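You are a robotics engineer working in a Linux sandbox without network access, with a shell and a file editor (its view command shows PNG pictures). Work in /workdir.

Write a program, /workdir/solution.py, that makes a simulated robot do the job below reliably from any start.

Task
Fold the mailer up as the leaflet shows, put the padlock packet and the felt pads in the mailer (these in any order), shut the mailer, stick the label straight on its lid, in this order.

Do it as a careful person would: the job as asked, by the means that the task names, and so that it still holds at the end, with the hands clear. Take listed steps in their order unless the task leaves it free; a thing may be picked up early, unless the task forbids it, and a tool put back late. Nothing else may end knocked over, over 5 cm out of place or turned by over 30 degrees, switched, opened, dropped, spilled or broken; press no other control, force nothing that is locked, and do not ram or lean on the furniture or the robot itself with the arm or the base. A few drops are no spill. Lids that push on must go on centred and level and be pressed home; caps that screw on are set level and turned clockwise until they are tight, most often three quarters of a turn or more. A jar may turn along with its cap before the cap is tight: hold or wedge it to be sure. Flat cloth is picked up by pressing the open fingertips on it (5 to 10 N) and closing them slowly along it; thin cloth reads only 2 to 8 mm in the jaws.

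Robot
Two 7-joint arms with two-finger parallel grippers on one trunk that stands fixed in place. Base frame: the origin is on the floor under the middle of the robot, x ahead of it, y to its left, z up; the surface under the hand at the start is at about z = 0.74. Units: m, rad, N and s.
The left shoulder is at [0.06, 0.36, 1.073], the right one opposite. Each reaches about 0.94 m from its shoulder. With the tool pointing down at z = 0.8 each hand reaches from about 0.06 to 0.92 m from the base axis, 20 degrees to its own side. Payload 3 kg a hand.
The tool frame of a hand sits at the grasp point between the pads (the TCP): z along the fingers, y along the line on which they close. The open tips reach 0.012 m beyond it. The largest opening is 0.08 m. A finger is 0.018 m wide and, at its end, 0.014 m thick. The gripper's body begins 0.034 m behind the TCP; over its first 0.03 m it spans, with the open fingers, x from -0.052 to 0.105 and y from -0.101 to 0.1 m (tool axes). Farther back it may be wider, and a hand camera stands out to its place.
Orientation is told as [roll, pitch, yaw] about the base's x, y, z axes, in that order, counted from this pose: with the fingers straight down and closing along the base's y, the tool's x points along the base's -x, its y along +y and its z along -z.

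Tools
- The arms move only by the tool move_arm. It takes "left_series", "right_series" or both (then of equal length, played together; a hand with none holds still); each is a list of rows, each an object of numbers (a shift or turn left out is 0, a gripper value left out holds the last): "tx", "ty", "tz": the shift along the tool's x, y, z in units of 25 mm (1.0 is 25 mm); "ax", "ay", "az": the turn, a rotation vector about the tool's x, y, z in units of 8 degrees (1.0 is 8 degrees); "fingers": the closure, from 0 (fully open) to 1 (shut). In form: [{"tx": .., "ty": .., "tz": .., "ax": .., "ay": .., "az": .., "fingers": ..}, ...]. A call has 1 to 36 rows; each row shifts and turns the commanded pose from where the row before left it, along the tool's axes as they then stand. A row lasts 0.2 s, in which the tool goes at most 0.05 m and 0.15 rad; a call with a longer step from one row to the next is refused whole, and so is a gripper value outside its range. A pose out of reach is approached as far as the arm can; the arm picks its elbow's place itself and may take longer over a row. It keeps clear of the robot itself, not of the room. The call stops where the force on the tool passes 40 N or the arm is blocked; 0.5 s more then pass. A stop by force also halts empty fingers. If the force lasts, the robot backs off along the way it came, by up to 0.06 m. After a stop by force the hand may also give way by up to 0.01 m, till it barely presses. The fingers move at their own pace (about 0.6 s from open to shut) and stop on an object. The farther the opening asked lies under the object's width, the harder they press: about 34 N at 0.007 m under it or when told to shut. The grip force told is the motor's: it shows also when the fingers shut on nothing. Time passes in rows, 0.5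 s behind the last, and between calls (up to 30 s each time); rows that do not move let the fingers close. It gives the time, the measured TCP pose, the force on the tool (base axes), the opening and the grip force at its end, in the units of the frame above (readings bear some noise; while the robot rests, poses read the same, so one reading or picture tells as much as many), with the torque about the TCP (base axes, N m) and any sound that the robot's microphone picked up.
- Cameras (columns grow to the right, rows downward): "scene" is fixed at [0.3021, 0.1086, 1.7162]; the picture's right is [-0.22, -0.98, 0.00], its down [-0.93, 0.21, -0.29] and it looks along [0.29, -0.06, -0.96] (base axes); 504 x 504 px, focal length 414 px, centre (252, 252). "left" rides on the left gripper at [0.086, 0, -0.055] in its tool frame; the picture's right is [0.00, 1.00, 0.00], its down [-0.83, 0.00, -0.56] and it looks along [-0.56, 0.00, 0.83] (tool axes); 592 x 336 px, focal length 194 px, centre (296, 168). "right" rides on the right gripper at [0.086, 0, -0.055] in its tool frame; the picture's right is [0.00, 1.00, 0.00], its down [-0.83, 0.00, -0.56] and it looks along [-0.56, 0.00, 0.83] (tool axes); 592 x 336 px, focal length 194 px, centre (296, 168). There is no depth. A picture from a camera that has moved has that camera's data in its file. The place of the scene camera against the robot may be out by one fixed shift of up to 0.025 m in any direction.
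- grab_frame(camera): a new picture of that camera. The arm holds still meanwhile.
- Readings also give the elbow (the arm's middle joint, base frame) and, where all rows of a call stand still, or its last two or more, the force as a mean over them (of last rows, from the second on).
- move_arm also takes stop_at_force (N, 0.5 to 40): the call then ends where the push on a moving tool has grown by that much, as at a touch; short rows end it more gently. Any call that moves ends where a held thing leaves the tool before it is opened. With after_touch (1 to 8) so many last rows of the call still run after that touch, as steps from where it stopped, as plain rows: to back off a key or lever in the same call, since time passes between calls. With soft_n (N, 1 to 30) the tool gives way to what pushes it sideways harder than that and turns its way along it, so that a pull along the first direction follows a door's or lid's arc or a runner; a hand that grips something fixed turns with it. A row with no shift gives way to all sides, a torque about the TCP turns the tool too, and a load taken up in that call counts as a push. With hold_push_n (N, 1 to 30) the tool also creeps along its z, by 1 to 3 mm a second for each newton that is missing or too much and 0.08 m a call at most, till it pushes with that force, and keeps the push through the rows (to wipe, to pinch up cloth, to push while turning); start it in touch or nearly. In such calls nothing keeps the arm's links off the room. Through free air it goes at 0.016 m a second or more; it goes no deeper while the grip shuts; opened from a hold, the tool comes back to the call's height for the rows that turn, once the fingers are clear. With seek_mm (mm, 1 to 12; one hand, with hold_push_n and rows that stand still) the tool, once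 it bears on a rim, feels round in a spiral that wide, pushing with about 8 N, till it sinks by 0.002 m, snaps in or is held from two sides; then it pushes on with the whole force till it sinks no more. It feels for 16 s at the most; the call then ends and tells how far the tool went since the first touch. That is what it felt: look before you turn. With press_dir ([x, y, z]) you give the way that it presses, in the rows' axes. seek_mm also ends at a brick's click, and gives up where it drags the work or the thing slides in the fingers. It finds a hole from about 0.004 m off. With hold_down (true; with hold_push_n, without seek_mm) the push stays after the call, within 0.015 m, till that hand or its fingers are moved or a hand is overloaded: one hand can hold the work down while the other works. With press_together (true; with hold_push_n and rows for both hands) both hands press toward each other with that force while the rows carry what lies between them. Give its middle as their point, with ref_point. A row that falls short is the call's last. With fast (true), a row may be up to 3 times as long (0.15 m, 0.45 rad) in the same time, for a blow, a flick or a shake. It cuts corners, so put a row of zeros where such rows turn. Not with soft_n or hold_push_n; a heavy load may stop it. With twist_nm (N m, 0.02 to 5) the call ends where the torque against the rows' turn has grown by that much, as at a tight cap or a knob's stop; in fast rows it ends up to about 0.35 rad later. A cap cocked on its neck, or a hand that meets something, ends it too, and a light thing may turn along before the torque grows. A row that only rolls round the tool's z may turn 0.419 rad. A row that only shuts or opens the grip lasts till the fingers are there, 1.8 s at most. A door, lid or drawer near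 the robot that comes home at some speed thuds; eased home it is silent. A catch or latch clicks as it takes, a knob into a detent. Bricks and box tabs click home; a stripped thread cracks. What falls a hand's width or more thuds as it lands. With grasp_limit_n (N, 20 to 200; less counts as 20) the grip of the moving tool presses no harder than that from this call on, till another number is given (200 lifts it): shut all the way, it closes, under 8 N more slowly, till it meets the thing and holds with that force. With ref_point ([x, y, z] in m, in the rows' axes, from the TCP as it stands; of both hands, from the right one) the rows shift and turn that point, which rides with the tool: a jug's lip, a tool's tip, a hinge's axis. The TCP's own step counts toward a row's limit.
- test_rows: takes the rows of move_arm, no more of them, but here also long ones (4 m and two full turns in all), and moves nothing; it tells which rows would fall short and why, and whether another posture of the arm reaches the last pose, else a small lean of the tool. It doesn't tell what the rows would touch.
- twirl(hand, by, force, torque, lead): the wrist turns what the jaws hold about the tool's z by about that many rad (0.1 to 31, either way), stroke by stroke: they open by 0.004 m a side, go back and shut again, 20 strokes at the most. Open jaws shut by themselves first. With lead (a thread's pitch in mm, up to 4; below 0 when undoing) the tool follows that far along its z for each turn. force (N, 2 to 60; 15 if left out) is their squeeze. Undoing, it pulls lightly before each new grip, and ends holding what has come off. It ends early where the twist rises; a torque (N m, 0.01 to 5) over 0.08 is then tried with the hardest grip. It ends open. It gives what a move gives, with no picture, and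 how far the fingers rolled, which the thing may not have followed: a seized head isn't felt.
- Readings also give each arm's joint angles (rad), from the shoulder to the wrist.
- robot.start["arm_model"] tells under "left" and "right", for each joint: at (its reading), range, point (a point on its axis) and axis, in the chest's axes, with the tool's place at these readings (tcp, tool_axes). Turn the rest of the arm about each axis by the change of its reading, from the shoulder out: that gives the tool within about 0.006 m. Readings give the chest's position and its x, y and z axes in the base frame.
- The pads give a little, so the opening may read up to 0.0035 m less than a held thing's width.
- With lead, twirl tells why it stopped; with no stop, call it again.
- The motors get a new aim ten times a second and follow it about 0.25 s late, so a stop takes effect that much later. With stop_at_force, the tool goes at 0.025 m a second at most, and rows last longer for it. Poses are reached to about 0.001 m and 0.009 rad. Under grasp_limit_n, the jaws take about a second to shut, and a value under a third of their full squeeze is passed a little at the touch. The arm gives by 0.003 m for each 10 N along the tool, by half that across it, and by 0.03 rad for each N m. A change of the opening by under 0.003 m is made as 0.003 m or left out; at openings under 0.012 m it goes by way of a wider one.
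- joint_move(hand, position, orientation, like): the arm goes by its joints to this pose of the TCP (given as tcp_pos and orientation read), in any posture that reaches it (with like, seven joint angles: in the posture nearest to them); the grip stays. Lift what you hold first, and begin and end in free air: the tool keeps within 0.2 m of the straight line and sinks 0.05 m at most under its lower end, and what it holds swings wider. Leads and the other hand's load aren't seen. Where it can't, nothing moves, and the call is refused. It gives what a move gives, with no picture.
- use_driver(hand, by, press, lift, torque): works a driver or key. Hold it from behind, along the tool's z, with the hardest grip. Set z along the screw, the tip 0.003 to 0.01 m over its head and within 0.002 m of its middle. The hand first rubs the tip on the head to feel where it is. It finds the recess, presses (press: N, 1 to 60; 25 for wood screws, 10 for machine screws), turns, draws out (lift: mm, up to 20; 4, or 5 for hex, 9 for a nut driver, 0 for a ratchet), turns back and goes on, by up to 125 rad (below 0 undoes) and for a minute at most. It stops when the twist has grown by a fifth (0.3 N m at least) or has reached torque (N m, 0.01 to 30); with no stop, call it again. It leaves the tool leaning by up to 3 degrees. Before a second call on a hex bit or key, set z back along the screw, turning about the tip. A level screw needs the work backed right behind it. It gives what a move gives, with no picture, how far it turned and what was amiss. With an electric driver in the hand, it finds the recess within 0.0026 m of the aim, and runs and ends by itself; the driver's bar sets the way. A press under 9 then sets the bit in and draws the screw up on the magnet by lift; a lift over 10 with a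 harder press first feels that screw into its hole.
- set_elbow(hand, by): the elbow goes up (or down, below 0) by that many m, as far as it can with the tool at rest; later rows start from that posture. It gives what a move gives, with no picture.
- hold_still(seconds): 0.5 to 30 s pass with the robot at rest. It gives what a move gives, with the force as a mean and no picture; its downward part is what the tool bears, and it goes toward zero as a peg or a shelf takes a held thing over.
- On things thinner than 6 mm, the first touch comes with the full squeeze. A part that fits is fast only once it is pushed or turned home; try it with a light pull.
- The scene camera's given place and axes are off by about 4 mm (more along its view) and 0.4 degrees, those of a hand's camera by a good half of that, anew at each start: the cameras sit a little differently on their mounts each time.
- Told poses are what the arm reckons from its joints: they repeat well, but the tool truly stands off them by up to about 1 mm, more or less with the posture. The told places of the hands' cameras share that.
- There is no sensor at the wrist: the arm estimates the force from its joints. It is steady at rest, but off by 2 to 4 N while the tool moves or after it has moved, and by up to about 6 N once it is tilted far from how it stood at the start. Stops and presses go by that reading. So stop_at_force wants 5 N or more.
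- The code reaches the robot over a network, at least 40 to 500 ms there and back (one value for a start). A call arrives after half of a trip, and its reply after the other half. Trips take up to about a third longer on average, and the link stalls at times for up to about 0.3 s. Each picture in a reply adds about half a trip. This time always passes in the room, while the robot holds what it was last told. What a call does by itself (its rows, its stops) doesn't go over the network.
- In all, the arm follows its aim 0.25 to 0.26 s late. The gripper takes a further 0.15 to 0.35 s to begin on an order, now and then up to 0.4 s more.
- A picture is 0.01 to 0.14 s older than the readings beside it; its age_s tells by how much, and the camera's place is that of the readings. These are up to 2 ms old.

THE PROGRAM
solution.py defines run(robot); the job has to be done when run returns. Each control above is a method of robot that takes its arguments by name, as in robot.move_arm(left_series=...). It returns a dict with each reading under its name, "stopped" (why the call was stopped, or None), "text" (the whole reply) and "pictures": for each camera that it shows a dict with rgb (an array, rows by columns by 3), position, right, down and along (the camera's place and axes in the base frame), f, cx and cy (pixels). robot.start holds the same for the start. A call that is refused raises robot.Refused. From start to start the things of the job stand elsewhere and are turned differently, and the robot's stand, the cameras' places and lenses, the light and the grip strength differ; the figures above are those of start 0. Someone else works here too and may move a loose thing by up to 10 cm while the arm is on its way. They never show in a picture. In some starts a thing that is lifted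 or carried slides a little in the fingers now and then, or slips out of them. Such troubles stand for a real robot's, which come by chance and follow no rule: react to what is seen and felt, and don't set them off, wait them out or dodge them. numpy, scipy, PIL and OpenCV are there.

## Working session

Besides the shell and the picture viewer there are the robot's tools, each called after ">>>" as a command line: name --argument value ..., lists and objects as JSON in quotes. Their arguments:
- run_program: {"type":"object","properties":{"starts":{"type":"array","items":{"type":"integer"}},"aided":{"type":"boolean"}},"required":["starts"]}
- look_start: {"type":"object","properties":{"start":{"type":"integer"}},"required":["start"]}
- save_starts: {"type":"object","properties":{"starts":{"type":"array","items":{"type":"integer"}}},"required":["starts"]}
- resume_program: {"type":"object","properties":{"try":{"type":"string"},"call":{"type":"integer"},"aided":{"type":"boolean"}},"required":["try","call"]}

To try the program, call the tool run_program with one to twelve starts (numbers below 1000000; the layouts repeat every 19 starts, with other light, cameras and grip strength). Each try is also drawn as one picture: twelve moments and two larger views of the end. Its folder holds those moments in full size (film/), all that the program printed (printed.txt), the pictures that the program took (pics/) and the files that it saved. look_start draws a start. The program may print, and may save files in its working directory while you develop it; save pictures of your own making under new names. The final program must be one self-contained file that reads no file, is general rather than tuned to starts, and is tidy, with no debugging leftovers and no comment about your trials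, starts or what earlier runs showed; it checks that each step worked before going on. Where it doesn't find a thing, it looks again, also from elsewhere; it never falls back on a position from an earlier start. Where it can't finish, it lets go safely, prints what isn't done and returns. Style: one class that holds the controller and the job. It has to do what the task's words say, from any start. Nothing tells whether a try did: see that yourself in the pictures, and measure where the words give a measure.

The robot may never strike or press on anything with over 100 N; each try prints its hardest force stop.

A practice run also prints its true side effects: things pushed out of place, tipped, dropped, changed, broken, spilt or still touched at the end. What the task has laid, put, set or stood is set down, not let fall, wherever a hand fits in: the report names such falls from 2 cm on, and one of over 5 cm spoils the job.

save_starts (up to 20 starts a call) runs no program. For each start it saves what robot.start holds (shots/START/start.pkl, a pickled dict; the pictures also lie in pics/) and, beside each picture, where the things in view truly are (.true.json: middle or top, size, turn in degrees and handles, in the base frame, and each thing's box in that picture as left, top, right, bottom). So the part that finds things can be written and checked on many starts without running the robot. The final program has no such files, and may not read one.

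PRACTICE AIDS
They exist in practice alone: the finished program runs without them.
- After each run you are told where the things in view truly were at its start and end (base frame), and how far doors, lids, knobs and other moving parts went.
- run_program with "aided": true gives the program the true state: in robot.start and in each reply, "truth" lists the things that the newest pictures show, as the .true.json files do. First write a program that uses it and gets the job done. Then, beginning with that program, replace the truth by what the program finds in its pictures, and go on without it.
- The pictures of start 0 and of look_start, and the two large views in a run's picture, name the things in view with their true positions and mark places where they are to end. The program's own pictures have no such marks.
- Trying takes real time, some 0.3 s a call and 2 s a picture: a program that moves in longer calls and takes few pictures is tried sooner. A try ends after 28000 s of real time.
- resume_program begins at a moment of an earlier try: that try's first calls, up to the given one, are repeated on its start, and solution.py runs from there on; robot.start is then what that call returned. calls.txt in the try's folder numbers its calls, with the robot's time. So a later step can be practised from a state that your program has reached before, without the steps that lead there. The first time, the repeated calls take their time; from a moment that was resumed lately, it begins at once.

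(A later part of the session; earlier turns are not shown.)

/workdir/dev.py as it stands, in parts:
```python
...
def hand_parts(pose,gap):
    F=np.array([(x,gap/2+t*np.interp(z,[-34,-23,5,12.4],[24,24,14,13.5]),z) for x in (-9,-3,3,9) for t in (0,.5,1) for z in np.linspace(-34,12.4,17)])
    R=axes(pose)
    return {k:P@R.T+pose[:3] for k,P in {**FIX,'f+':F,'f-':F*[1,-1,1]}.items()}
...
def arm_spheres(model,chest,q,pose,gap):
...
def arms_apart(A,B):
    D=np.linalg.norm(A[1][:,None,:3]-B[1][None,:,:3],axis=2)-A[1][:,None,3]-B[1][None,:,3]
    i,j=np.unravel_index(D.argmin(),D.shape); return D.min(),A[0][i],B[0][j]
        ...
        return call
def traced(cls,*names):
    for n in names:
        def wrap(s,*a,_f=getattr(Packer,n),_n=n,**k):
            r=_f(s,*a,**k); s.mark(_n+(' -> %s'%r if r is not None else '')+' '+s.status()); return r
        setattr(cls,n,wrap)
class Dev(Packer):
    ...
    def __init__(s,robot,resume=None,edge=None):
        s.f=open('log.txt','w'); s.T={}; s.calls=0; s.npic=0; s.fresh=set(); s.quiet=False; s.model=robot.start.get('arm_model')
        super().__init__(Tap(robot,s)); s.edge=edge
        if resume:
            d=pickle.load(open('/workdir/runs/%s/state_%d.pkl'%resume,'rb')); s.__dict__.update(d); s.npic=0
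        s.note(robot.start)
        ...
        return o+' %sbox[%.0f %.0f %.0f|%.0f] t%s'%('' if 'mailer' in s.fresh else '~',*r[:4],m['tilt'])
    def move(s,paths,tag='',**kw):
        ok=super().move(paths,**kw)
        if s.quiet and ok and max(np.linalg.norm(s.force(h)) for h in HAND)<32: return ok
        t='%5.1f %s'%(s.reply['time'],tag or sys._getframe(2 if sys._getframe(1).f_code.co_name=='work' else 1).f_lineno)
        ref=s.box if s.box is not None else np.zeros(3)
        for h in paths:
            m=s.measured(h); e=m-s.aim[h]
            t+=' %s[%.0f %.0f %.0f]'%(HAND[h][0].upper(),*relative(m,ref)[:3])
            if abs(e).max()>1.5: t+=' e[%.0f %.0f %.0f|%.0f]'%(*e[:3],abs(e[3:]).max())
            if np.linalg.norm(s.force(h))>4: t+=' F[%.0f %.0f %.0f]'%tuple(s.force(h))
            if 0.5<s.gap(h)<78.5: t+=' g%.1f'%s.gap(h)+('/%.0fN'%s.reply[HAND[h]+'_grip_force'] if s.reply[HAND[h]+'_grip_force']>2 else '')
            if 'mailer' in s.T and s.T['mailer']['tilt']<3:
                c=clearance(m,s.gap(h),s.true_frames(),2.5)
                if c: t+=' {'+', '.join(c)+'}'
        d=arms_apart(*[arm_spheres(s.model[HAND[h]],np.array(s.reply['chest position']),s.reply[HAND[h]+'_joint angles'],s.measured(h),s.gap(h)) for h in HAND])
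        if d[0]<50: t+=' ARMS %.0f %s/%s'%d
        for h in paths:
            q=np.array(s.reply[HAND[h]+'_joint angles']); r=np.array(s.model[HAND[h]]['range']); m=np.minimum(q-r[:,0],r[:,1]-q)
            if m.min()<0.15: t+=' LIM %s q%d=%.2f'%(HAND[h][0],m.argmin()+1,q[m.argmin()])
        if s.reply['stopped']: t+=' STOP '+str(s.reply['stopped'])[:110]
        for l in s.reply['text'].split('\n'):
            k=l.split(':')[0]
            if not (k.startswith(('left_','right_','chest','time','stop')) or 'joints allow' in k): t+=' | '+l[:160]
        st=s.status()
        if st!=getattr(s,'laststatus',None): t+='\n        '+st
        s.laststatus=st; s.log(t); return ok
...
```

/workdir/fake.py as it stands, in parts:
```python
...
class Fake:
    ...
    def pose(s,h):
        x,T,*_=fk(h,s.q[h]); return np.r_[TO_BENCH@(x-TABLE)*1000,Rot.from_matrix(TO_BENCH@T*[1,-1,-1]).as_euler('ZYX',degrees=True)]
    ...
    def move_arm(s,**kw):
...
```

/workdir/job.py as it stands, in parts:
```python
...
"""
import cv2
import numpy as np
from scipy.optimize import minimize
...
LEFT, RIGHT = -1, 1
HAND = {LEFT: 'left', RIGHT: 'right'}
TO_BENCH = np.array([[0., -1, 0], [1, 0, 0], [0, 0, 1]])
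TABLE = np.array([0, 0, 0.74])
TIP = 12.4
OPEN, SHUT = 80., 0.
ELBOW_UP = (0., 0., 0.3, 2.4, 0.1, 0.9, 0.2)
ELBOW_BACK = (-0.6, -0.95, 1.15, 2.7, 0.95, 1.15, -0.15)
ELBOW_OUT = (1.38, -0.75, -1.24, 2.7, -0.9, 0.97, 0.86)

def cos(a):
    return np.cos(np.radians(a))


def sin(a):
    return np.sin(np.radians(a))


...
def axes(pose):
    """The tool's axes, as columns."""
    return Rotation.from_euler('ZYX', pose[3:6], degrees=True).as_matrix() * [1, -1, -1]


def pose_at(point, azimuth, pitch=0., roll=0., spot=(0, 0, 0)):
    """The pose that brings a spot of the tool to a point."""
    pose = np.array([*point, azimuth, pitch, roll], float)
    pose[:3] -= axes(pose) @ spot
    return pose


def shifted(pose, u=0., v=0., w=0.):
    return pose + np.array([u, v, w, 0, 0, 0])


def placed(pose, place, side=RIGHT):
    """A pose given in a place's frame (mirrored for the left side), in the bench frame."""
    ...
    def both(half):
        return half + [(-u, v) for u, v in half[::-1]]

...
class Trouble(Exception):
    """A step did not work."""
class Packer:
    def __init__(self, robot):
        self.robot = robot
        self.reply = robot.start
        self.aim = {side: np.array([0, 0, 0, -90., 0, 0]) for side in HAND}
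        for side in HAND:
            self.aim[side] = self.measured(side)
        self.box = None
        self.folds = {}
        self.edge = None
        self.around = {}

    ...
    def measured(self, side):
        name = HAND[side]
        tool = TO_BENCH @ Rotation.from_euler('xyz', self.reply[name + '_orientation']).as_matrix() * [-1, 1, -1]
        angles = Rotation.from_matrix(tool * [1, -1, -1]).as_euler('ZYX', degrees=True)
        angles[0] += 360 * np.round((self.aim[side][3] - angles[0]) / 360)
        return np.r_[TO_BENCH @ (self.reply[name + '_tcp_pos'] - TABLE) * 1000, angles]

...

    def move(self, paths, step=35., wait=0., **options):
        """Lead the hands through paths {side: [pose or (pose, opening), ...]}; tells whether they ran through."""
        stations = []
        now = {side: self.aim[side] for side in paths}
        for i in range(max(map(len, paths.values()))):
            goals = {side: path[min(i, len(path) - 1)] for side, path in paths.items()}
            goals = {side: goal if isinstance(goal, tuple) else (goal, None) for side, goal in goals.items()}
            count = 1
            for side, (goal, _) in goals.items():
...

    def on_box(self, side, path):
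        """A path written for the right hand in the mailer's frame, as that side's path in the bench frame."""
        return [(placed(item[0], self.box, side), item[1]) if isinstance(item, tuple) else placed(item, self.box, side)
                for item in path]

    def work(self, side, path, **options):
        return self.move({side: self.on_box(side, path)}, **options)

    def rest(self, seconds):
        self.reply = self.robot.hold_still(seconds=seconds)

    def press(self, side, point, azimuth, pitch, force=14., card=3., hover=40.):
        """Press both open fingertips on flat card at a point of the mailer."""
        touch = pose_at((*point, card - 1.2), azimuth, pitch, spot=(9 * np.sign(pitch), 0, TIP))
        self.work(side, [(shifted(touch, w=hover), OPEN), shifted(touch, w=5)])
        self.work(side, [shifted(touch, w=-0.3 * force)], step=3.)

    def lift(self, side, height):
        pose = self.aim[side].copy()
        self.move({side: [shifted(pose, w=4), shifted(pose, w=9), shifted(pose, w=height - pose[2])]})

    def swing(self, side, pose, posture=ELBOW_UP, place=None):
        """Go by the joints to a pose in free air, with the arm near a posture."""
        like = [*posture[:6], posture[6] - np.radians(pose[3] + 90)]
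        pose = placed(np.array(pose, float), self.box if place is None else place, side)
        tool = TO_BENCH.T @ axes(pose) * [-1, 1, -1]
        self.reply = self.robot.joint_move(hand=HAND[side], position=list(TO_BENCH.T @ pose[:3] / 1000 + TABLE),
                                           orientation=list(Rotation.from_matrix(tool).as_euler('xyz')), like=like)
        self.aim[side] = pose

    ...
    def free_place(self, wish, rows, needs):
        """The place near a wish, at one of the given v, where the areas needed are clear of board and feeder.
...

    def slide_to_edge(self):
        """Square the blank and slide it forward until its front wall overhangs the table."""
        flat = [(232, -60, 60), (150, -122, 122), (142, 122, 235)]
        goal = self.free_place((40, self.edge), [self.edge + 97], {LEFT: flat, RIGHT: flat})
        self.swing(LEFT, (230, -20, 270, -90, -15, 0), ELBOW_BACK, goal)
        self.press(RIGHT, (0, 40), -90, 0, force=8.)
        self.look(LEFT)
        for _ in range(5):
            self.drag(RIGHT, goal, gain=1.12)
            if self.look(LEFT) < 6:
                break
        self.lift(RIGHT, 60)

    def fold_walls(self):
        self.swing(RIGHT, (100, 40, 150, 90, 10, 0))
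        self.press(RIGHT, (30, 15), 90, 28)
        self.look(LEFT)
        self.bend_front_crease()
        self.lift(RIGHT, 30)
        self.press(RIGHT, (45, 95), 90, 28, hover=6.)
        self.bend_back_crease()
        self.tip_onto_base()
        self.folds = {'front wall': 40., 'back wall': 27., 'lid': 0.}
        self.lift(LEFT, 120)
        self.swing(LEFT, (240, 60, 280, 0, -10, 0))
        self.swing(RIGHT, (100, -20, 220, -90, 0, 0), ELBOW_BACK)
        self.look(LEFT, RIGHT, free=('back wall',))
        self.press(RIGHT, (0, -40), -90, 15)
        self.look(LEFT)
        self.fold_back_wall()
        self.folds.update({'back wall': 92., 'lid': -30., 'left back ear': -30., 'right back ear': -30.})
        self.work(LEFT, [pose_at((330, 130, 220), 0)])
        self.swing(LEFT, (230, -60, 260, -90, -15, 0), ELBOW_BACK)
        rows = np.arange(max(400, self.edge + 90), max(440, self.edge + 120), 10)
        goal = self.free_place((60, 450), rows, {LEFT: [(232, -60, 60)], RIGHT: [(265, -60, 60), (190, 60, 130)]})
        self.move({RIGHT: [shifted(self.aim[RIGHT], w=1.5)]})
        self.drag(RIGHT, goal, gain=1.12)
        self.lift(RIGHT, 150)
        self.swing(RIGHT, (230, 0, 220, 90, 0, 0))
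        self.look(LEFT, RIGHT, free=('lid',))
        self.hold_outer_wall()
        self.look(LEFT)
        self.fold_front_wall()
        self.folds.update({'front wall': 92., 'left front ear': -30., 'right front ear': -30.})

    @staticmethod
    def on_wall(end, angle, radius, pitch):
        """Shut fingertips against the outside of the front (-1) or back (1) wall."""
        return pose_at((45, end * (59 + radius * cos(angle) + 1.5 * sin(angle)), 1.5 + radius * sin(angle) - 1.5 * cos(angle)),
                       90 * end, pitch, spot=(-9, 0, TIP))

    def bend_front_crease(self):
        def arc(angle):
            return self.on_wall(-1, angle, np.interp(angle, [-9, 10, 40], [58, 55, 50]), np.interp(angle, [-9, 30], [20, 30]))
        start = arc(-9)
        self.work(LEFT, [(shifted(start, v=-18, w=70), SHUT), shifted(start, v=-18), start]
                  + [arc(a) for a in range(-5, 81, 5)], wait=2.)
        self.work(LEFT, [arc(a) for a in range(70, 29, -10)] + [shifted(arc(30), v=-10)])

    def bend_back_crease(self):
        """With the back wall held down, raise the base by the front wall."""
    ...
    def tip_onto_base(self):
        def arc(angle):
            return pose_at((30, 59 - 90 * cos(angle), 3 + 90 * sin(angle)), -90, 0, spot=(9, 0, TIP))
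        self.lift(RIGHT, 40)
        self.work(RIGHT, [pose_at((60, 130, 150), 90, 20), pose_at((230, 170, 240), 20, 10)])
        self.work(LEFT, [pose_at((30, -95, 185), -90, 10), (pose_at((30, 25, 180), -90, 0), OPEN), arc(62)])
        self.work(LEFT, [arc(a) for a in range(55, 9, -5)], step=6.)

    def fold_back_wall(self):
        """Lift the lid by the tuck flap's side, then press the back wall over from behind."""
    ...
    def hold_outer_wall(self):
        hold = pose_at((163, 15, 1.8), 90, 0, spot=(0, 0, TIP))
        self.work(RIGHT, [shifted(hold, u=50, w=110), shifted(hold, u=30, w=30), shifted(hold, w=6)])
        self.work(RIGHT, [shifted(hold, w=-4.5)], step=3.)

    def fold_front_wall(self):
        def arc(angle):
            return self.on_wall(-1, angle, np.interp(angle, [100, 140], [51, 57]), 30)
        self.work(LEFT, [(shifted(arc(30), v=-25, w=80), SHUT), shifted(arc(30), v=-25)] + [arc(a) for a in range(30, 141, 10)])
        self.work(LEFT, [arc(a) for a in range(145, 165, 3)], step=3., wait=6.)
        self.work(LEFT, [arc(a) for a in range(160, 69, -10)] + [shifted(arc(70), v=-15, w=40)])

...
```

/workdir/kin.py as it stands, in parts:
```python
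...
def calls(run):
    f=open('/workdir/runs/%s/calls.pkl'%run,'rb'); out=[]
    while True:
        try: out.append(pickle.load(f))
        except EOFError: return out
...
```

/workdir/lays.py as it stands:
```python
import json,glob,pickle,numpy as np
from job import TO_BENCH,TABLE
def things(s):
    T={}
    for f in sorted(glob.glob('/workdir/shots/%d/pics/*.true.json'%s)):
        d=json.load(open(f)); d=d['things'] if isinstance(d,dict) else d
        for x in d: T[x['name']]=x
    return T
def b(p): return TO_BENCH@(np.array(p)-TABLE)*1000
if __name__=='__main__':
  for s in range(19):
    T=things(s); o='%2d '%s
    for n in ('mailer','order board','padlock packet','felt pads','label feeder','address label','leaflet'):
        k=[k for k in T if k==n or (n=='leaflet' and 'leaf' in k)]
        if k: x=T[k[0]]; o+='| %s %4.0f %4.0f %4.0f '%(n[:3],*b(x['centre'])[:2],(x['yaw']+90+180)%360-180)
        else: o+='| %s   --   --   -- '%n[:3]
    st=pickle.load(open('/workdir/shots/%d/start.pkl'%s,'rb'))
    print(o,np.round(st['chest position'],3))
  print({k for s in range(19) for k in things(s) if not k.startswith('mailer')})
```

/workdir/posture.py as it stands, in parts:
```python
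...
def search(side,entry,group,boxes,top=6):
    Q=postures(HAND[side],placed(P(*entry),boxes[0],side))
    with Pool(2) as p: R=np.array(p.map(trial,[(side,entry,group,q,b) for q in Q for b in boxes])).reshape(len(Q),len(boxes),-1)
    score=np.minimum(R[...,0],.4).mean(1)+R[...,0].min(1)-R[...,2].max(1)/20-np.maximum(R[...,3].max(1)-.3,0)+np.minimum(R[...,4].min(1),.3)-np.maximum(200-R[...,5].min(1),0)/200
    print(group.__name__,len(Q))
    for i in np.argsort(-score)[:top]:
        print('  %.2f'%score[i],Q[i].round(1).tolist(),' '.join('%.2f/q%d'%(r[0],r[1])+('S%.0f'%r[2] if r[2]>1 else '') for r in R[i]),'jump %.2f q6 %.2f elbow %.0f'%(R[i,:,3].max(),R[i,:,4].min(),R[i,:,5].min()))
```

```bash
cd /workdir; cat > fl.py <<'EOF'
from kin import *
import sys
run=sys.argv[1]; a,b=int(sys.argv[2]),int(sys.argv[3])
for i,(k,kw,r) in enumerate(calls(run)):
    if a<=i<=b and 'left_tcp_pos' in r:
        print(i,k[:5],[x[0]+str(len(v)) for x,v in kw.items() if 'series' in x],'t%.1f'%r['time'],*['%s %s F%s'%(h[0],(TO_BENCH@(np.array(r[h+'_tcp_pos'])-TABLE)*1000).round(1),(TO_BENCH@r[h+'_ft_force']).round(0)) for h in ('left','right')],(r.get('stopped') or '')[:400])
EOF
python3 fl.py 034_start8 5 14; python3 fl.py 034_start11 5 21;  python3 fl.py 020_start14 2 9
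```

```text
5 joint [] t7.0 l [-189.7  287.3  269.7] F[-1. -2.  1.] r [199.9 469.9 440. ] F[ 2.  1. -3.] 
6 move_ ['r13'] t10.1 l [-189.6  287.1  270.1] F[-1. -1. -0.] r [ 56.1 404.3  19.3] F[-0.  1. -1.] 
7 move_ ['r3'] t11.3 l [-189.6  287.2  270.1] F[-1. -0. -0.] r [ 55.8 404.4  15.2] F[ 4.  0. 10.] 
9 move_ ['r16'] t13.3 l [-189.7  287.4  270. ] F[-1. -0. -2.] r [ 53.2 391.9  15.3] F[-0. -0. -0.] stopped in row 5 (right hand): the force on the tool passed its limit at 40 N (the readings are from after the stop); the commanded pose is now the measured one
11 move_ ['r16'] t17.6 l [-189.6  287.4  270. ] F[-1. -0. -1.] r [ 39.4 333.3  15.8] F[ 0.  1. -2.] 
13 move_ ['r16'] t21.9 l [-189.7  287.3  270. ] F[-1. -2. -2.] r [ 41.1 272.8  15.8] F[ 1.  2. -1.] 
5 joint [] t8.2 l [-189.8  437.1  270. ] F[-1.  1.  0.] r [200.5 470.  440.1] F[ 0.  1. -0.] 
6 move_ ['r14'] t11.7 l [-189.8  436.8  270.2] F[-1.  0.  1.] r [ 21.2 509.   20. ] F[-0. -0.  0.] 
7 move_ ['r3'] t13.0 l [-189.7  436.9  270.2] F[-1.  0. -1.] r [ 20.7 509.2  15.3] F[ 1. -4.  8.] 
9 move_ ['r8'] t16.0 l [-189.8  437.1  270.1] F[-1.  0. -1.] r [ 43.1 490.1  15.3] F[-3.  2.  6.] 
11 move_ ['r8'] t18.9 l [-189.7  437.   270.2] F[-1.  0. -1.] r [ 52.8 486.4  15.6] F[-1.  1.  8.] 
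13 move_ ['r8'] t21.9 l [-189.7  437.1  270.2] F[-1.  0. -1.] r [ 56.8 484.4  15.2] F[-2.  2.  7.] 
15 move_ ['r4'] t24.0 l [-189.7  437.3  270. ] F[-0.  1.  0.] r [ 58.5 482.7  59.7] F[-1.  1. -2.] 
16 joint [] t29.2 l [-189.9  437.3  270. ] F[-1.  0. -0.] r [139.2 494.5 150.2] F[-2.  1. -1.] 
17 move_ ['r5'] t31.0 l [-190.1  436.9  270.1] F[-1.  1. -0.] r [ 68.2 469.8  22.2] F[-1.  1. -0.] 
18 move_ ['r4'] t32.5 l [-189.8  436.9  270.2] F[-1.  1. -0.] r [ 67.8 469.9  17.7] F[ 3. -4. 15.] 
20 move_ ['l36'] t34.5 l [-155.2  413.2  232.3] F[ 1.  0. -1.] r [ 68.  469.7  18.7] F[ 0. -0. -0.] stopped in row 4 (right hand): the force on the tool passed its limit at 40 N (the readings are from after the stop); the commanded pose is now the measured one
21 move_ ['l12'] t37.7 l [-12.2 332.   33.4] F[-1.  2.  0.] r [ 67.6 470.2  18.2] F[-0. -0. -1.] Traceback (most recent call last):
  File "/workdir/fl.py", line 4, in <module>
    for i,(k,kw,r) in enumerate(calls(run)):
                                ~~~~~^^^^^
  File "/workdir/kin.py", line 35, in calls
    f=open('/workdir/runs/%s/calls.pkl'%run,'rb'); out=[]
FileNotFoundError: [Errno 2] No such file or directory: '/workdir/runs/020_start14/calls.pkl'
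```

View /workdir/runs/034_start9/film.png

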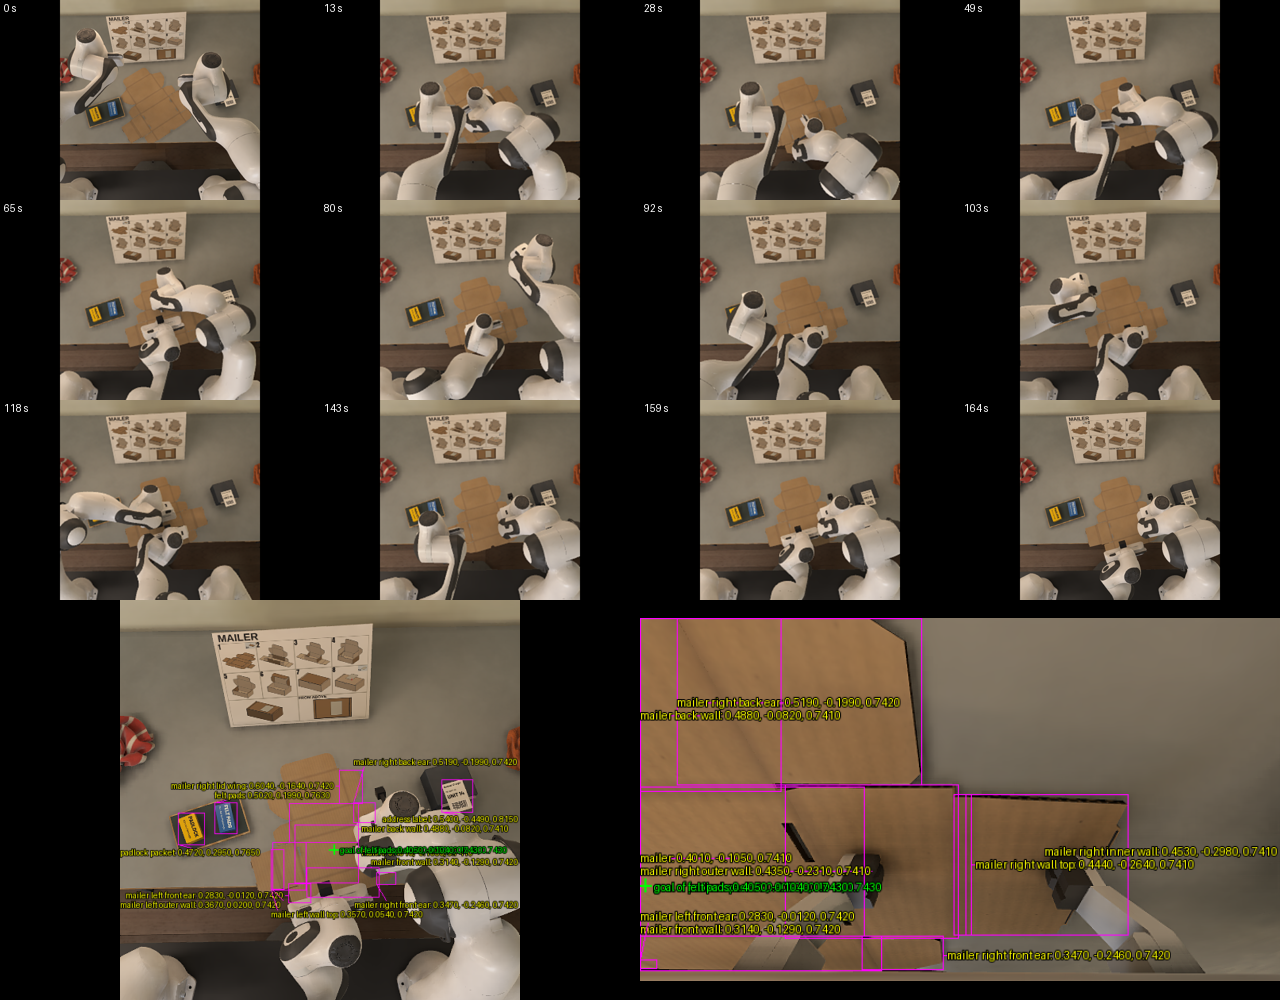

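```bash
cd /workdir; python3 - <<'EOF'
from kin import *
import dev
for run in ('034_start9','034_start8'):
  for i,(k,kw,r) in enumerate(calls(run)):
    if 'out of reach' in r.get('text',''):
        from fake import Fake
        f=Fake({h:r[h+'_joint angles'] for h in ('left','right')})
        d=dev.arms_apart(*[dev.arm_spheres(MODEL[h],CHEST,f.q[h],f.pose(h),80) for h in f.q])
        print(run,i,r['left_joint angles'],r['right_joint angles'],r['left_elbow'],r['right_elbow'],'%.0f %s %s'%d,[l[-90:] for l in r['text'].split('\n') if 'out of' in l])
EOF
```

```text
034_start9 24 [-0.611, -0.808, 1.351, 2.496, 0.93, 1.196, 0.175] [0.227, 0.534, 0.274, 2.253, -0.04, 0.85, -2.876] [-0.071, 0.17, 1.3039] [0.2781, -0.2858, 1.3052] 58 body l6 ['e arm can: row 3 (row 3: the arm would meet the other arm; short by 0.014 m and 0.035 rad)']
034_start9 25 [-0.611, -0.808, 1.351, 2.496, 0.93, 1.196, 0.175] [0.227, 0.534, 0.274, 2.253, -0.04, 0.85, -2.876] [-0.071, 0.17, 1.3039] [0.2781, -0.2858, 1.3052] 58 body l6 ['e arm can: row 1 (row 1: the arm would meet the other arm; short by 0.032 m and 0.087 rad)']
034_start9 45 [-0.103, 0.038, 0.927, 2.499, 0.817, 0.258, -1.241] [-1.114, -0.803, 2.218, 2.581, 1.909, 0.41, -0.846] [0.1281, 0.3011, 1.3871] [0.0042, -0.0961, 1.257] 48 body l6 ['e arm can: row 11 (row 11: the arm would meet the other arm; short by 0.003 m and 0.0 rad)']
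034_start8 17 [-0.374, -0.963, 0.867, 2.744, 0.707, 1.504, -0.051] [1.101, 0.307, -0.059, 2.876, -0.302, -0.051, 0.714] [-0.1301, 0.2181, 1.2972] [0.1432, -0.207, 1.349] 136 body l7 ["rm can: row 5 (row 5: the arm would meet the robot's body; short by 0.004 m and 0.017 rad)"]
034_start8 30 [-0.389, -1.726, 1.822, 2.574, 1.92, 0.834, -0.084] [0.044, 0.578, 0.422, 2.243, 0.101, 0.756, -2.557] [-0.1959, 0.169, 1.0042] [0.294, -0.316, 1.2959] 76 f- block [" arm can: row 6 (row 6: the arm would meet the robot's body; short by 0.013 m and 0.0 rad)"]
```

```bash
cd /workdir; cat > t7.py <<'EOF'
from lays import *
from job import *
EDGE=[358,259,360,309,308,258,273,307,210,308,310,360,311,258,310,260,312,360,308]
def rect(c,yaw,a,b_):
    P=np.array([(x,y) for x in np.linspace(-a,a,15) for y in np.linspace(-b_,b_,15)])
    return c+P@np.array([[cos(yaw),sin(yaw)],[-sin(yaw),cos(yaw)]])
def layout(s):
    T=things(s); m=T['mailer']; pl=np.r_[b(m['centre'])[:2],m['yaw']+90]
    l=T['address label']; y=l['yaw']+90; F=rect(b(l['centre'])[:2]+40*np.array([-sin(y),cos(y)]),y,60,59)
    p,q=b(T['padlock packet']['centre'])[:2],b(T['felt pads']['centre'])[:2]; B=rect((p+q)/2,np.degrees(np.arctan2(*(p-q)[::-1])),105,60)
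    return pl,F,B
def rel(P,pl): return (P-pl[:2])@np.array([[cos(pl[2]),-sin(pl[2])],[sin(pl[2]),cos(pl[2])]])
def gap(P,r): return np.min(np.max([r[0]-P[:,0],P[:,0]-r[1],r[2]-P[:,1],P[:,1]-r[3]],0))
if __name__=='__main__':
  for s in range(19):
    pl,F,B=layout(s); c=Packer.__new__(Packer); c.around={LEFT:B,RIGHT:F}; flat=[(232,-60,60),(150,-122,122),(142,122,235)]
    goal=c.free_place((40,EDGE[s]),[EDGE[s]+97],{LEFT:flat,RIGHT:flat})
    def sweep(P,r): return min(gap(rel(P,pl+(goal-pl)*k),r) for k in np.linspace(0,1,9))
    print(s,pl.round(),goal,'az-90 %.0f az180 %.0f'%(sweep(F,(67,267,46,104)),sweep(F,(138,219,-25,175))),'| finger/board %.0f wall/board %.0f wing/feeder %.0f wall/feeder %.0f'%(sweep(B,(-181,-153,66,84)),sweep(B,(-232,0,-58,58)),sweep(F,(0,141,150,215)),sweep(F,(0,232,-58,58))))
EOF
python3 t7.py
```

```text
0 [-56. 500. -28.] [-10. 455.   0.] az-90 32 az180 -9 | finger/board 60 wall/board 8 wing/feeder 18 wall/feeder 78
1 [-61. 359.  13.] [ 40. 356.   0.] az-90 35 az180 27 | finger/board 19 wall/board 25 wing/feeder 79 wall/feeder 78
2 [-58. 518.  10.] [ 40. 457.   0.] az-90 -2 az180 1 | finger/board 21 wall/board 11 wing/feeder 79 wall/feeder 42
3 [ 19. 450.  -3.] [ 40. 406.   0.] az-90 -1 az180 22 | finger/board 21 wall/board 23 wing/feeder 97 wall/feeder 37
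4 [-97. 469.  -8.] [ 20. 405.   0.] az-90 45 az180 2 | finger/board 67 wall/board 64 wing/feeder 29 wall/feeder 89
5 [ 17. 364.  -6.] [ 40. 355.   0.] az-90 68 az180 22 | finger/board 103 wall/board 52 wing/feeder 40 wall/feeder 114
6 [-53. 384.  19.] [-10. 370.   0.] az-90 -8 az180 -20 | finger/board 94 wall/board 103 wing/feeder 36 wall/feeder 27
7 [ 64. 493. -21.] [ 40. 404.   0.] az-90 80 az180 33 | finger/board 106 wall/board 74 wing/feeder 26 wall/feeder 122
8 [ 46. 366. -13.] [ 40. 307.   0.] az-90 59 az180 -12 | finger/board 60 wall/board 22 wing/feeder 48 wall/feeder 105
9 [ 71. 476.  32.] [130. 405.   0.] az-90 -1 az180 23 | finger/board 8 wall/board 14 wing/feeder 94 wall/feeder 42
10 [ -4. 436.  18.] [ 40. 407.   0.] az-90 2 az180 0 | finger/board 152 wall/board 146 wing/feeder 59 wall/feeder 42
11 [ 20. 471.  -4.] [ 40. 457.   0.] az-90 26 az180 22 | finger/board 84 wall/board 33 wing/feeder 100 wall/feeder 71
12 [ 32. 459.  15.] [ 40. 408.   0.] az-90 -26 az180 2 | finger/board 75 wall/board 54 wing/feeder 80 wall/feeder 11
13 [ 13. 431. -16.] [ 40. 355.   0.] az-90 49 az180 17 | finger/board 106 wall/board 54 wing/feeder 41 wall/feeder 95
14 [ 30. 485.  -1.] [ 40. 407.   0.] az-90 69 az180 112 | finger/board 55 wall/board 8 wing/feeder 190 wall/feeder 105
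15 [-29. 388. -22.] [-20. 357.   0.] az-90 39 az180 -15 | finger/board 130 wall/board 79 wing/feeder 2 wall/feeder 85
16 [ 54. 410. -12.] [ 40. 409.   0.] az-90 36 az180 16 | finger/board 71 wall/board 30 wing/feeder 67 wall/feeder 78
17 [-22. 463.  -9.] [ 20. 457.   0.] az-90 50 az180 1 | finger/board 141 wall/board 94 wing/feeder 37 wall/feeder 96
18 [-28. 450.  -4.] [ 40. 405.   0.] az-90 41 az180 21 | finger/board 84 wall/board 33 wing/feeder 99 wall/feeder 84
```

```bash
cd /workdir; python3 - <<'EOF'
s=open('job.py').read()
a=s.index('    def move(self, paths'); b=s.index('    def on_box(self')
s=s[:a]+'''    def play(self, goals, step, options):
        """Send the rows to a list of goals {side: (pose, opening)}; tells how many goals were reached."""
        stations, now = [], dict(self.told)
        for index, goal in enumerate(goals):
            changes = {side: pose - now[side] for side, (pose, _) in goal.items()}
            count = int(np.ceil(max(max(np.linalg.norm(change[:3]) / step, np.linalg.norm(change[3:]) / 7.5, 1)
                                    for change in changes.values())))
            stations += [(index, {side: (now[side] + changes[side] * k / count, goal[side][1]) for side in goal})
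                         for k in range(1, count + 1)]
            now = {side: pose for side, (pose, _) in goal.items()}
        for first in range(0, len(stations), 36):
            series = {HAND[side] + '_series': [] for side in now}
            for _, station in stations[first:first + 36]:
                for side, (pose, opening) in station.items():
                    tool = axes(self.told[side])
                    shift = tool.T @ (pose - self.told[side])[:3] / 25
                    spin = Rotation.from_matrix(tool.T @ axes(pose)).as_rotvec(degrees=True) / 8
                    row = dict(zip(('tx', 'ty', 'tz', 'ax', 'ay', 'az'), map(float, (*shift, *spin))))
                    if opening is not None:
                        row['fingers'] = float(1 - opening / OPEN)
                    series[HAND[side] + '_series'].append(row)
                    self.told[side] = pose
            self.reply = self.robot.move_arm(**series, **options)
            short = re.search(r'out of reach.*?row (\\d+)', self.reply['text'])
            if short or self.reply['stopped']:
                for side in HAND if 'limit' in str(self.reply['stopped']) else now:
                    self.told[side] = self.measured(side)
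                row = short or re.search(r'row (\\d+)', self.reply['stopped'])
                index = stations[min(first + (int(row[1]) if row else 36), len(stations)) - 1][0]
                return index + bool(short)
        return len(goals)

    def move(self, paths, step=35., wait=0., **options):
        """Lead the hands through paths {side: [pose or (pose, opening), ...]}, going on after a jolt."""
        goals = [{} for _ in range(max(map(len, paths.values())) + round(wait / 0.2))]
        for side, path in paths.items():
            opening = None
            for index, goal in enumerate(goals):
                item = path[min(index, len(path) - 1)]
                goal[side] = self.aim[side], opening = item if isinstance(item, tuple) else (item, opening)
        for _ in range(4):
            strayed = {side: (self.aim[side], None) for side in HAND if not np.allclose(self.told[side], self.aim[side])}
            goals = goals[self.play([{**strayed, **goal} for goal in goals], step, options):]
            if not goals:
                return
        raise Trouble('the arm is held up')

'''+s[b:]
s=s.replace("import cv2\n","import re\n\nimport cv2\n",1)
s=s.replace('''            self.aim[side] = self.measured(side)
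        self.box = None''','''            self.aim[side] = self.measured(side)
        self.told = dict(self.aim)
        self.box = None''')
s=s.replace("like=like)\n        self.aim[side] = pose","like=like)\n        self.aim[side] = self.told[side] = pose")
s=s.replace('''    def rest(self''','''    def both(self, path, **options):
        self.move({side: self.on_box(side, path) for side in HAND}, **options)

    def rest(self''')
a=s.index('    def slide_to_edge'); b=s.index('    def fold_walls')
s=s[:a]+'''    def slide_to_edge(self):
        """Push the blank by the corners behind its side walls until it lies square and its front wall overhangs."""
        flat = [(232, -60, 60), (150, -122, 122), (142, 122, 235)]
        goal = self.free_place((40, self.edge), [self.edge + 97], {LEFT: flat, RIGHT: flat + [(190, 60, 130)]})
        corner = pose_at((158.5, 65.5, 0.6), -135, 10, spot=(9, 0, TIP))
        above = pose_at((215, 40, 230), -110, -15)
        for _ in range(5):
            self.both([(above, SHUT)])
            if self.look(LEFT, RIGHT) > 25:
                continue
            if np.all(abs(self.box - goal) < (15, 6, 2)):
                return
            self.both([shifted(corner, 8, 8, 110), shifted(corner, 8, 8, 8)])
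            self.both([shifted(corner, 8, 8), corner], step=4.)
            self.move({side: [placed(corner, self.box + (goal - self.box) * k / 6, side) for k in range(1, 7)] for side in HAND},
                      step=8.)
            self.box = goal
            self.both([shifted(corner, 4, 4, 6), shifted(corner, 4, 4, 110)])
        raise Trouble('the blank does not come to the edge of the table')

'''+s[b:]
a=s.index('    def fold_walls'); b=s.index('    @staticmethod\n    def on_wall')
s=s[:a]+'''    def fold_walls(self):
        self.swing(LEFT, (250, -50, 260, -90, -15, 0))
        self.swing(RIGHT, (100, 40, 150, 90, 10, 0))
        self.press(RIGHT, (30, 15), 90, 28)
        self.look(LEFT)
        self.bend_front_crease()
        self.lift(RIGHT, 30)
        self.press(RIGHT, (45, 95), 90, 28, hover=6.)
        self.bend_back_crease()
        self.tip_onto_base()
        self.folds = {'front wall': 40., 'back wall': 27., 'lid': 0.}
        self.lift(LEFT, 120)
        self.swing(LEFT, (240, 60, 280, 0, -10, 0))
        self.swing(RIGHT, (100, -20, 220, -90, 0, 0))
        self.look(LEFT, RIGHT, free=('back wall',))
        self.press(RIGHT, (0, -40), -90, 15)
        self.look(LEFT)
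        self.fold_back_wall()
        self.folds.update({'back wall': 92., 'lid': -30., 'left back ear': -30., 'right back ear': -30.})
        self.work(LEFT, [pose_at((330, 130, 220), 0)])
        self.swing(LEFT, (250, -50, 260, -90, -15, 0))
        self.lift(RIGHT, 150)
        self.swing(RIGHT, (230, 0, 220, 90, 0, 0))
        self.look(LEFT, RIGHT, free=('lid',))
        self.hold_outer_wall()
        self.look(LEFT)
        self.fold_front_wall()
        self.folds.update({'front wall': 92., 'left front ear': -30., 'right front ear': -30.})

'''+s[b:]
s=s.replace("ELBOW_BACK = (-0.6, -0.95, 1.15, 2.7, 0.95, 1.15, -0.15)\n","")
s=s.replace("force=14., card=3.","force=11., card=3.")
open('job.py','w').write(s)

s=open('dev.py').read()
s=s.replace("""    def move(s,paths,tag='',**kw):
        ok=super().move(paths,**kw)
""","""    def play(s,goals,step,options):
        n=super().play(goals,step,options); s.report(list(goals[0]),n==len(goals) and 'out of reach' not in s.reply['text']); return n
    def report(s,paths,ok):
""")
s=s.replace("tag or sys._getframe(2 if sys._getframe(1).f_code.co_name=='work' else 1).f_lineno)","where())")
s=s.replace("def traced(","""def where():
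    f=sys._getframe(1)
    while f.f_code.co_name in ('report','play','move','work','both','where'): f=f.f_back
    return '%s:%d'%(f.f_code.co_name[:12],f.f_lineno)
def traced(""")
s=s.replace("e=m-s.aim[h]","e=m-s.told[h]").replace("str(s.reply['stopped'])[:110]","str(s.reply['stopped'])[11:80]").replace("t+=' | '+l[:160]","t+=' | '+l.replace('approached as far as the arm can','')[:130]")
s=s.replace("""            d=pickle.load(open('/workdir/runs/%s/state_%d.pkl'%resume,'rb')); s.__dict__.update(d); s.npic=0""","""            d=pickle.load(open('/workdir/runs/%s/state_%d.pkl'%resume,'rb')); s.__dict__.update(d); s.npic=0; s.told=d.get('told',dict(s.aim))""")
open('dev.py','w').write(s)
s=open('fake.py').read()
s=s.replace("sys._getframe(2 if sys._getframe(1).f_code.co_name=='work' else 1).f_lineno","dev.where()")
open('fake.py','w').write(s)
EOF
cat > t3.py <<'EOF'
from fake import *
import sys,warnings; warnings.filterwarnings('ignore')
from t7 import layout,EDGE
def P(*a): return np.array(a,float)
class D(Dry):
    def look(s,*a,**k): return 0
    def watch(s,h):
        for k,Q in dev.hand_parts(s.robot.pose(h),s.robot.g[h]*1000).items():
            for n,O,H in (('feeder',s.around[RIGHT],78),('board',s.around[LEFT],37)):
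                Q_=Q[Q[:,2]<H+5]
                if len(Q_):
                    d=np.linalg.norm(Q_[::3,None,:2]-O[None],axis=2).min()
                    if d<14: s.near[h[0]+':'+k+'/'+n]=min(s.near.get(h[0]+':'+k+'/'+n,99),d)
if __name__=='__main__':
  for s in map(int,sys.argv[1:]):
    print('=====',s)
    c=D(Fake()); c.box,F_,B=layout(s); c.around={LEFT:B,RIGHT:F_}; c.edge=EDGE[s]
    for h in HAND: c.swing(h,(200,470,440,-90,-15,0),place=(0,0,0))
    c.slide_to_edge(); c.fold_walls()
EOF
python3 t3.py 8 9 12 6 0 15 | awk '/^   / { if ($3<0.05 || $6<0.05 || ($9<60 && $10 ~ /l6|plate|fore|elbow|l7/) || NF>10) print; next } {print}'
```

```text
===== 8
   slide_to_edg:386 L 0.25 q7 R 0.01 q7 arms 137 cam/cam jump 1.2 
   slide_to_edg:387 L 0.20 q7 R 0.00 q7 arms 121 cam/cam 
   slide_to_edg:388 L 0.02 q7 R 0.00 q7 arms 121 cam/cam 
   slide_to_edg:391 L 0.04 q7 R 0.06 q7 arms 129 cam/cam 
   bend_front_c:433 L 0.03 q4 R 0.57 q4 arms 73 body/block 
   press:309 L 0.33 q4 R 0.10 q4 arms 134 l6/l7 jump 0.9 
   fold_back_wa:466 L 0.22 q4 R 0.27 q4 arms 38 body/l7 
   fold_back_wa:467 L 0.27 q4 R 0.27 q4 arms 42 body/l7 
   lift:314 L 0.14 q4 R 0.18 q4 arms 65 body/body jump 0.6 
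   hold_outer_w:475 L 0.14 q4 R 0.64 q4 arms 270 body/body SHORT 236 
   hold_outer_w:476 L 0.14 q4 R 0.64 q4 arms 285 body/l6 SHORT 222 
   fold_front_w:481 L 0.02 q4 R 0.64 q4 arms 207 body/block 
===== 9
   slide_to_edg:386 L 0.00 q7 R 0.86 q6 arms 137 cam/cam jump 1.2 l:f+/board 8 l:f-/board 4
   slide_to_edg:387 L 0.08 q7 R 0.83 q6 arms 121 cam/cam l:f+/board 7 l:f-/board 4
   bend_front_c:433 L 0.01 q7 R 0.70 q4 arms 73 body/block jump 0.6 
   bend_front_c:435 L 0.00 q7 R 0.70 q4 arms 80 body/block 
   lift:314 L 0.00 q7 R 0.68 q4 arms 102 block/block 
   press:309 L 0.00 q7 R 0.76 q4 arms 129 block/block 
   press:310 L 0.00 q7 R 0.84 q7 arms 183 block/block 
   bend_back_cr:443 L 0.01 q7 R 0.84 q7 arms 131 f-/block 
   bend_back_cr:445 L 0.03 q7 R 0.84 q7 arms 76 body/l6 
   lift:314 L 0.03 q7 R 0.84 q7 arms 160 f-/block 
   tip_onto_bas:451 L 0.03 q7 R 0.79 q4 arms 170 f-/block 
   press:309 L 0.73 q4 R 0.08 q7 arms 156 l6/l7 SHORT 27 jump 0.8 
   press:310 L 0.73 q4 R 0.08 q7 arms 159 body/l7 SHORT 33 
   fold_back_wa:466 L 0.58 q4 R 0.08 q7 arms 33 body/l7 
   fold_back_wa:467 L 0.63 q4 R 0.08 q7 arms 33 body/l7 
   fold_back_wa:469 L 0.53 q2 R 0.08 q7 arms 5 l6/l6 
   fold_back_wa:470 L 0.79 q2 R 0.08 q7 arms 5 l6/l6 
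   fold_back_wa:471 L 0.39 q2 R 0.08 q7 arms 5 l6/l6 
   lift:314 L 0.49 q4 R 0.07 q7 arms 65 body/body SHORT 30 
   fold_front_w:481 L 0.26 q7 R 0.28 q4 arms 109 body/l6 SHORT 164 jump 0.6 
   fold_front_w:482 L 0.26 q7 R 0.28 q4 arms 120 body/l6 SHORT 186 
   fold_front_w:483 L 0.26 q7 R 0.28 q4 arms 120 body/l6 SHORT 183 
===== 12
   slide_to_edg:386 L 0.01 q7 R 0.74 q7 arms 137 cam/cam r:body/feeder 3
   slide_to_edg:387 L 0.00 q7 R 0.70 q7 arms 121 cam/cam r:body/feeder 2
   slide_to_edg:388 L 0.01 q7 R 0.36 q7 arms 121 cam/cam 
   bend_front_c:433 L 0.16 q4 R 0.85 q4 arms 73 body/block jump 0.6 
   press:309 L 0.59 q4 R 0.02 q7 arms 136 l6/l7 
   press:310 L 0.59 q4 R 0.01 q7 arms 171 l6/l7 
   fold_back_wa:465 L 0.64 q4 R 0.01 q7 arms 116 l6/l6 
   fold_back_wa:466 L 0.44 q4 R 0.01 q7 arms 38 body/l7 
   fold_back_wa:467 L 0.50 q4 R 0.01 q7 arms 42 body/l7 
   fold_back_wa:468 L 0.65 q2 R 0.01 q7 arms 98 l6/l6 
   fold_back_wa:469 L 0.73 q2 R 0.01 q7 arms -8 l6/l6 
   fold_back_wa:470 L 0.97 q2 R 0.01 q7 arms -16 l6/l6 
   fold_back_wa:471 L 0.64 q2 R 0.01 q7 arms -15 l6/l6 
   fold_walls:413 L 0.62 q4 R 0.01 q7 arms 177 body/l6 
   lift:314 L 0.38 q4 R 0.03 q7 arms 65 body/body 
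===== 6
   slide_to_edg:386 L 0.14 q4 R 0.48 q7 arms 137 cam/cam jump 0.9 
   bend_front_c:433 L 0.03 q4 R 0.84 q4 arms 73 body/block jump 0.6 
   tip_onto_bas:452 L 0.00 q3 R 0.71 q4 arms 148 l6/block SHORT 136 jump 2.5 
   tip_onto_bas:453 L 0.01 q6 R 0.71 q4 arms 135 l6/block SHORT 41 
   lift:314 L 0.02 q5 R 0.71 q4 arms 141 l6/block SHORT 48 
   press:309 L 0.42 q4 R 0.02 q7 arms 124 l6/l7 
   press:310 L 0.42 q4 R 0.01 q7 arms 162 l6/l7 
   fold_back_wa:465 L 0.47 q4 R 0.01 q7 arms 123 l6/l6 
   fold_back_wa:466 L 0.27 q4 R 0.01 q7 arms 38 body/l7 
   fold_back_wa:467 L 0.33 q4 R 0.01 q7 arms 42 body/l7 
   fold_back_wa:468 L 0.75 q4 R 0.01 q7 arms 95 l6/l6 
   fold_back_wa:469 L 0.88 q4 R 0.01 q7 arms -22 l6/l6 
   fold_back_wa:470 L 0.80 q4 R 0.01 q7 arms -34 l6/l6 
   fold_back_wa:471 L 0.80 q4 R 0.01 q7 arms -33 l6/l6 
   fold_walls:413 L 0.48 q4 R 0.01 q7 arms 177 body/l6 
   lift:314 L 0.23 q4 R 0.02 q7 arms 65 body/body 
   fold_front_w:481 L 0.02 q4 R 0.36 q4 arms 24 body/body 
===== 0
   slide_to_edg:386 L 0.91 q6 R 0.01 q7 arms 137 cam/cam jump 0.6 
   slide_to_edg:387 L 0.88 q6 R 0.00 q7 arms 121 cam/cam 
   slide_to_edg:388 L 0.59 q7 R 0.03 q7 arms 121 cam/cam 
   bend_front_c:433 L 0.14 q4 R 0.98 q2 arms 73 body/block jump 0.8 
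   fold_back_wa:466 L 0.48 q4 R 0.28 q7 arms 38 body/l7 
   fold_back_wa:467 L 0.54 q4 R 0.28 q7 arms 42 body/l7 
   fold_back_wa:469 L 0.69 q2 R 0.28 q7 arms 14 l6/l6 
   fold_back_wa:470 L 0.97 q2 R 0.28 q7 arms 3 l6/l6 
   fold_back_wa:471 L 0.58 q2 R 0.28 q7 arms 4 l6/l6 
===== 15
   slide_to_edg:386 L 0.60 q4 R 0.04 q7 arms 137 cam/cam SHORT 90 
   slide_to_edg:387 L 0.60 q7 R 0.04 q7 arms 180 body/body SHORT 99 
   slide_to_edg:388 L 0.12 q7 R 0.04 q7 arms 121 cam/cam SHORT 99 jump 1.2 
   bend_front_c:433 L 0.01 q4 R 0.86 q4 arms 73 body/block jump 0.6 
   bend_back_cr:443 L 0.02 q2 R 1.01 q2 arms 131 f-/block 
   bend_back_cr:444 L 0.00 q2 R 1.01 q2 arms 67 body/l6 
   bend_back_cr:445 L 0.02 q2 R 1.01 q2 arms 82 body/l6 
   press:309 L 0.36 q4 R 0.02 q7 arms 119 l6/l7 
   press:310 L 0.36 q4 R 0.01 q7 arms 159 l6/l7 
   fold_back_wa:465 L 0.42 q4 R 0.01 q7 arms 128 l6/l6 
   fold_back_wa:466 L 0.20 q4 R 0.01 q7 arms 38 body/l7 
   fold_back_wa:467 L 0.27 q4 R 0.01 q7 arms 42 body/l7 
   fold_back_wa:468 L 0.70 q4 R 0.01 q7 arms 95 l6/l6 
   fold_back_wa:469 L 0.80 q4 R 0.01 q7 arms -28 l6/l6 
   fold_back_wa:470 L 0.73 q4 R 0.01 q7 arms -42 l6/l6 
   fold_back_wa:471 L 0.73 q4 R 0.01 q7 arms -40 l6/l6 
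   fold_walls:413 L 0.44 q4 R 0.01 q7 arms 177 body/l6 
   lift:314 L 0.18 q4 R 0.02 q7 arms 65 body/body 
   fold_front_w:481 L 0.02 q4 R 0.37 q4 arms 24 body/body SHORT 13 jump 0.5 
```

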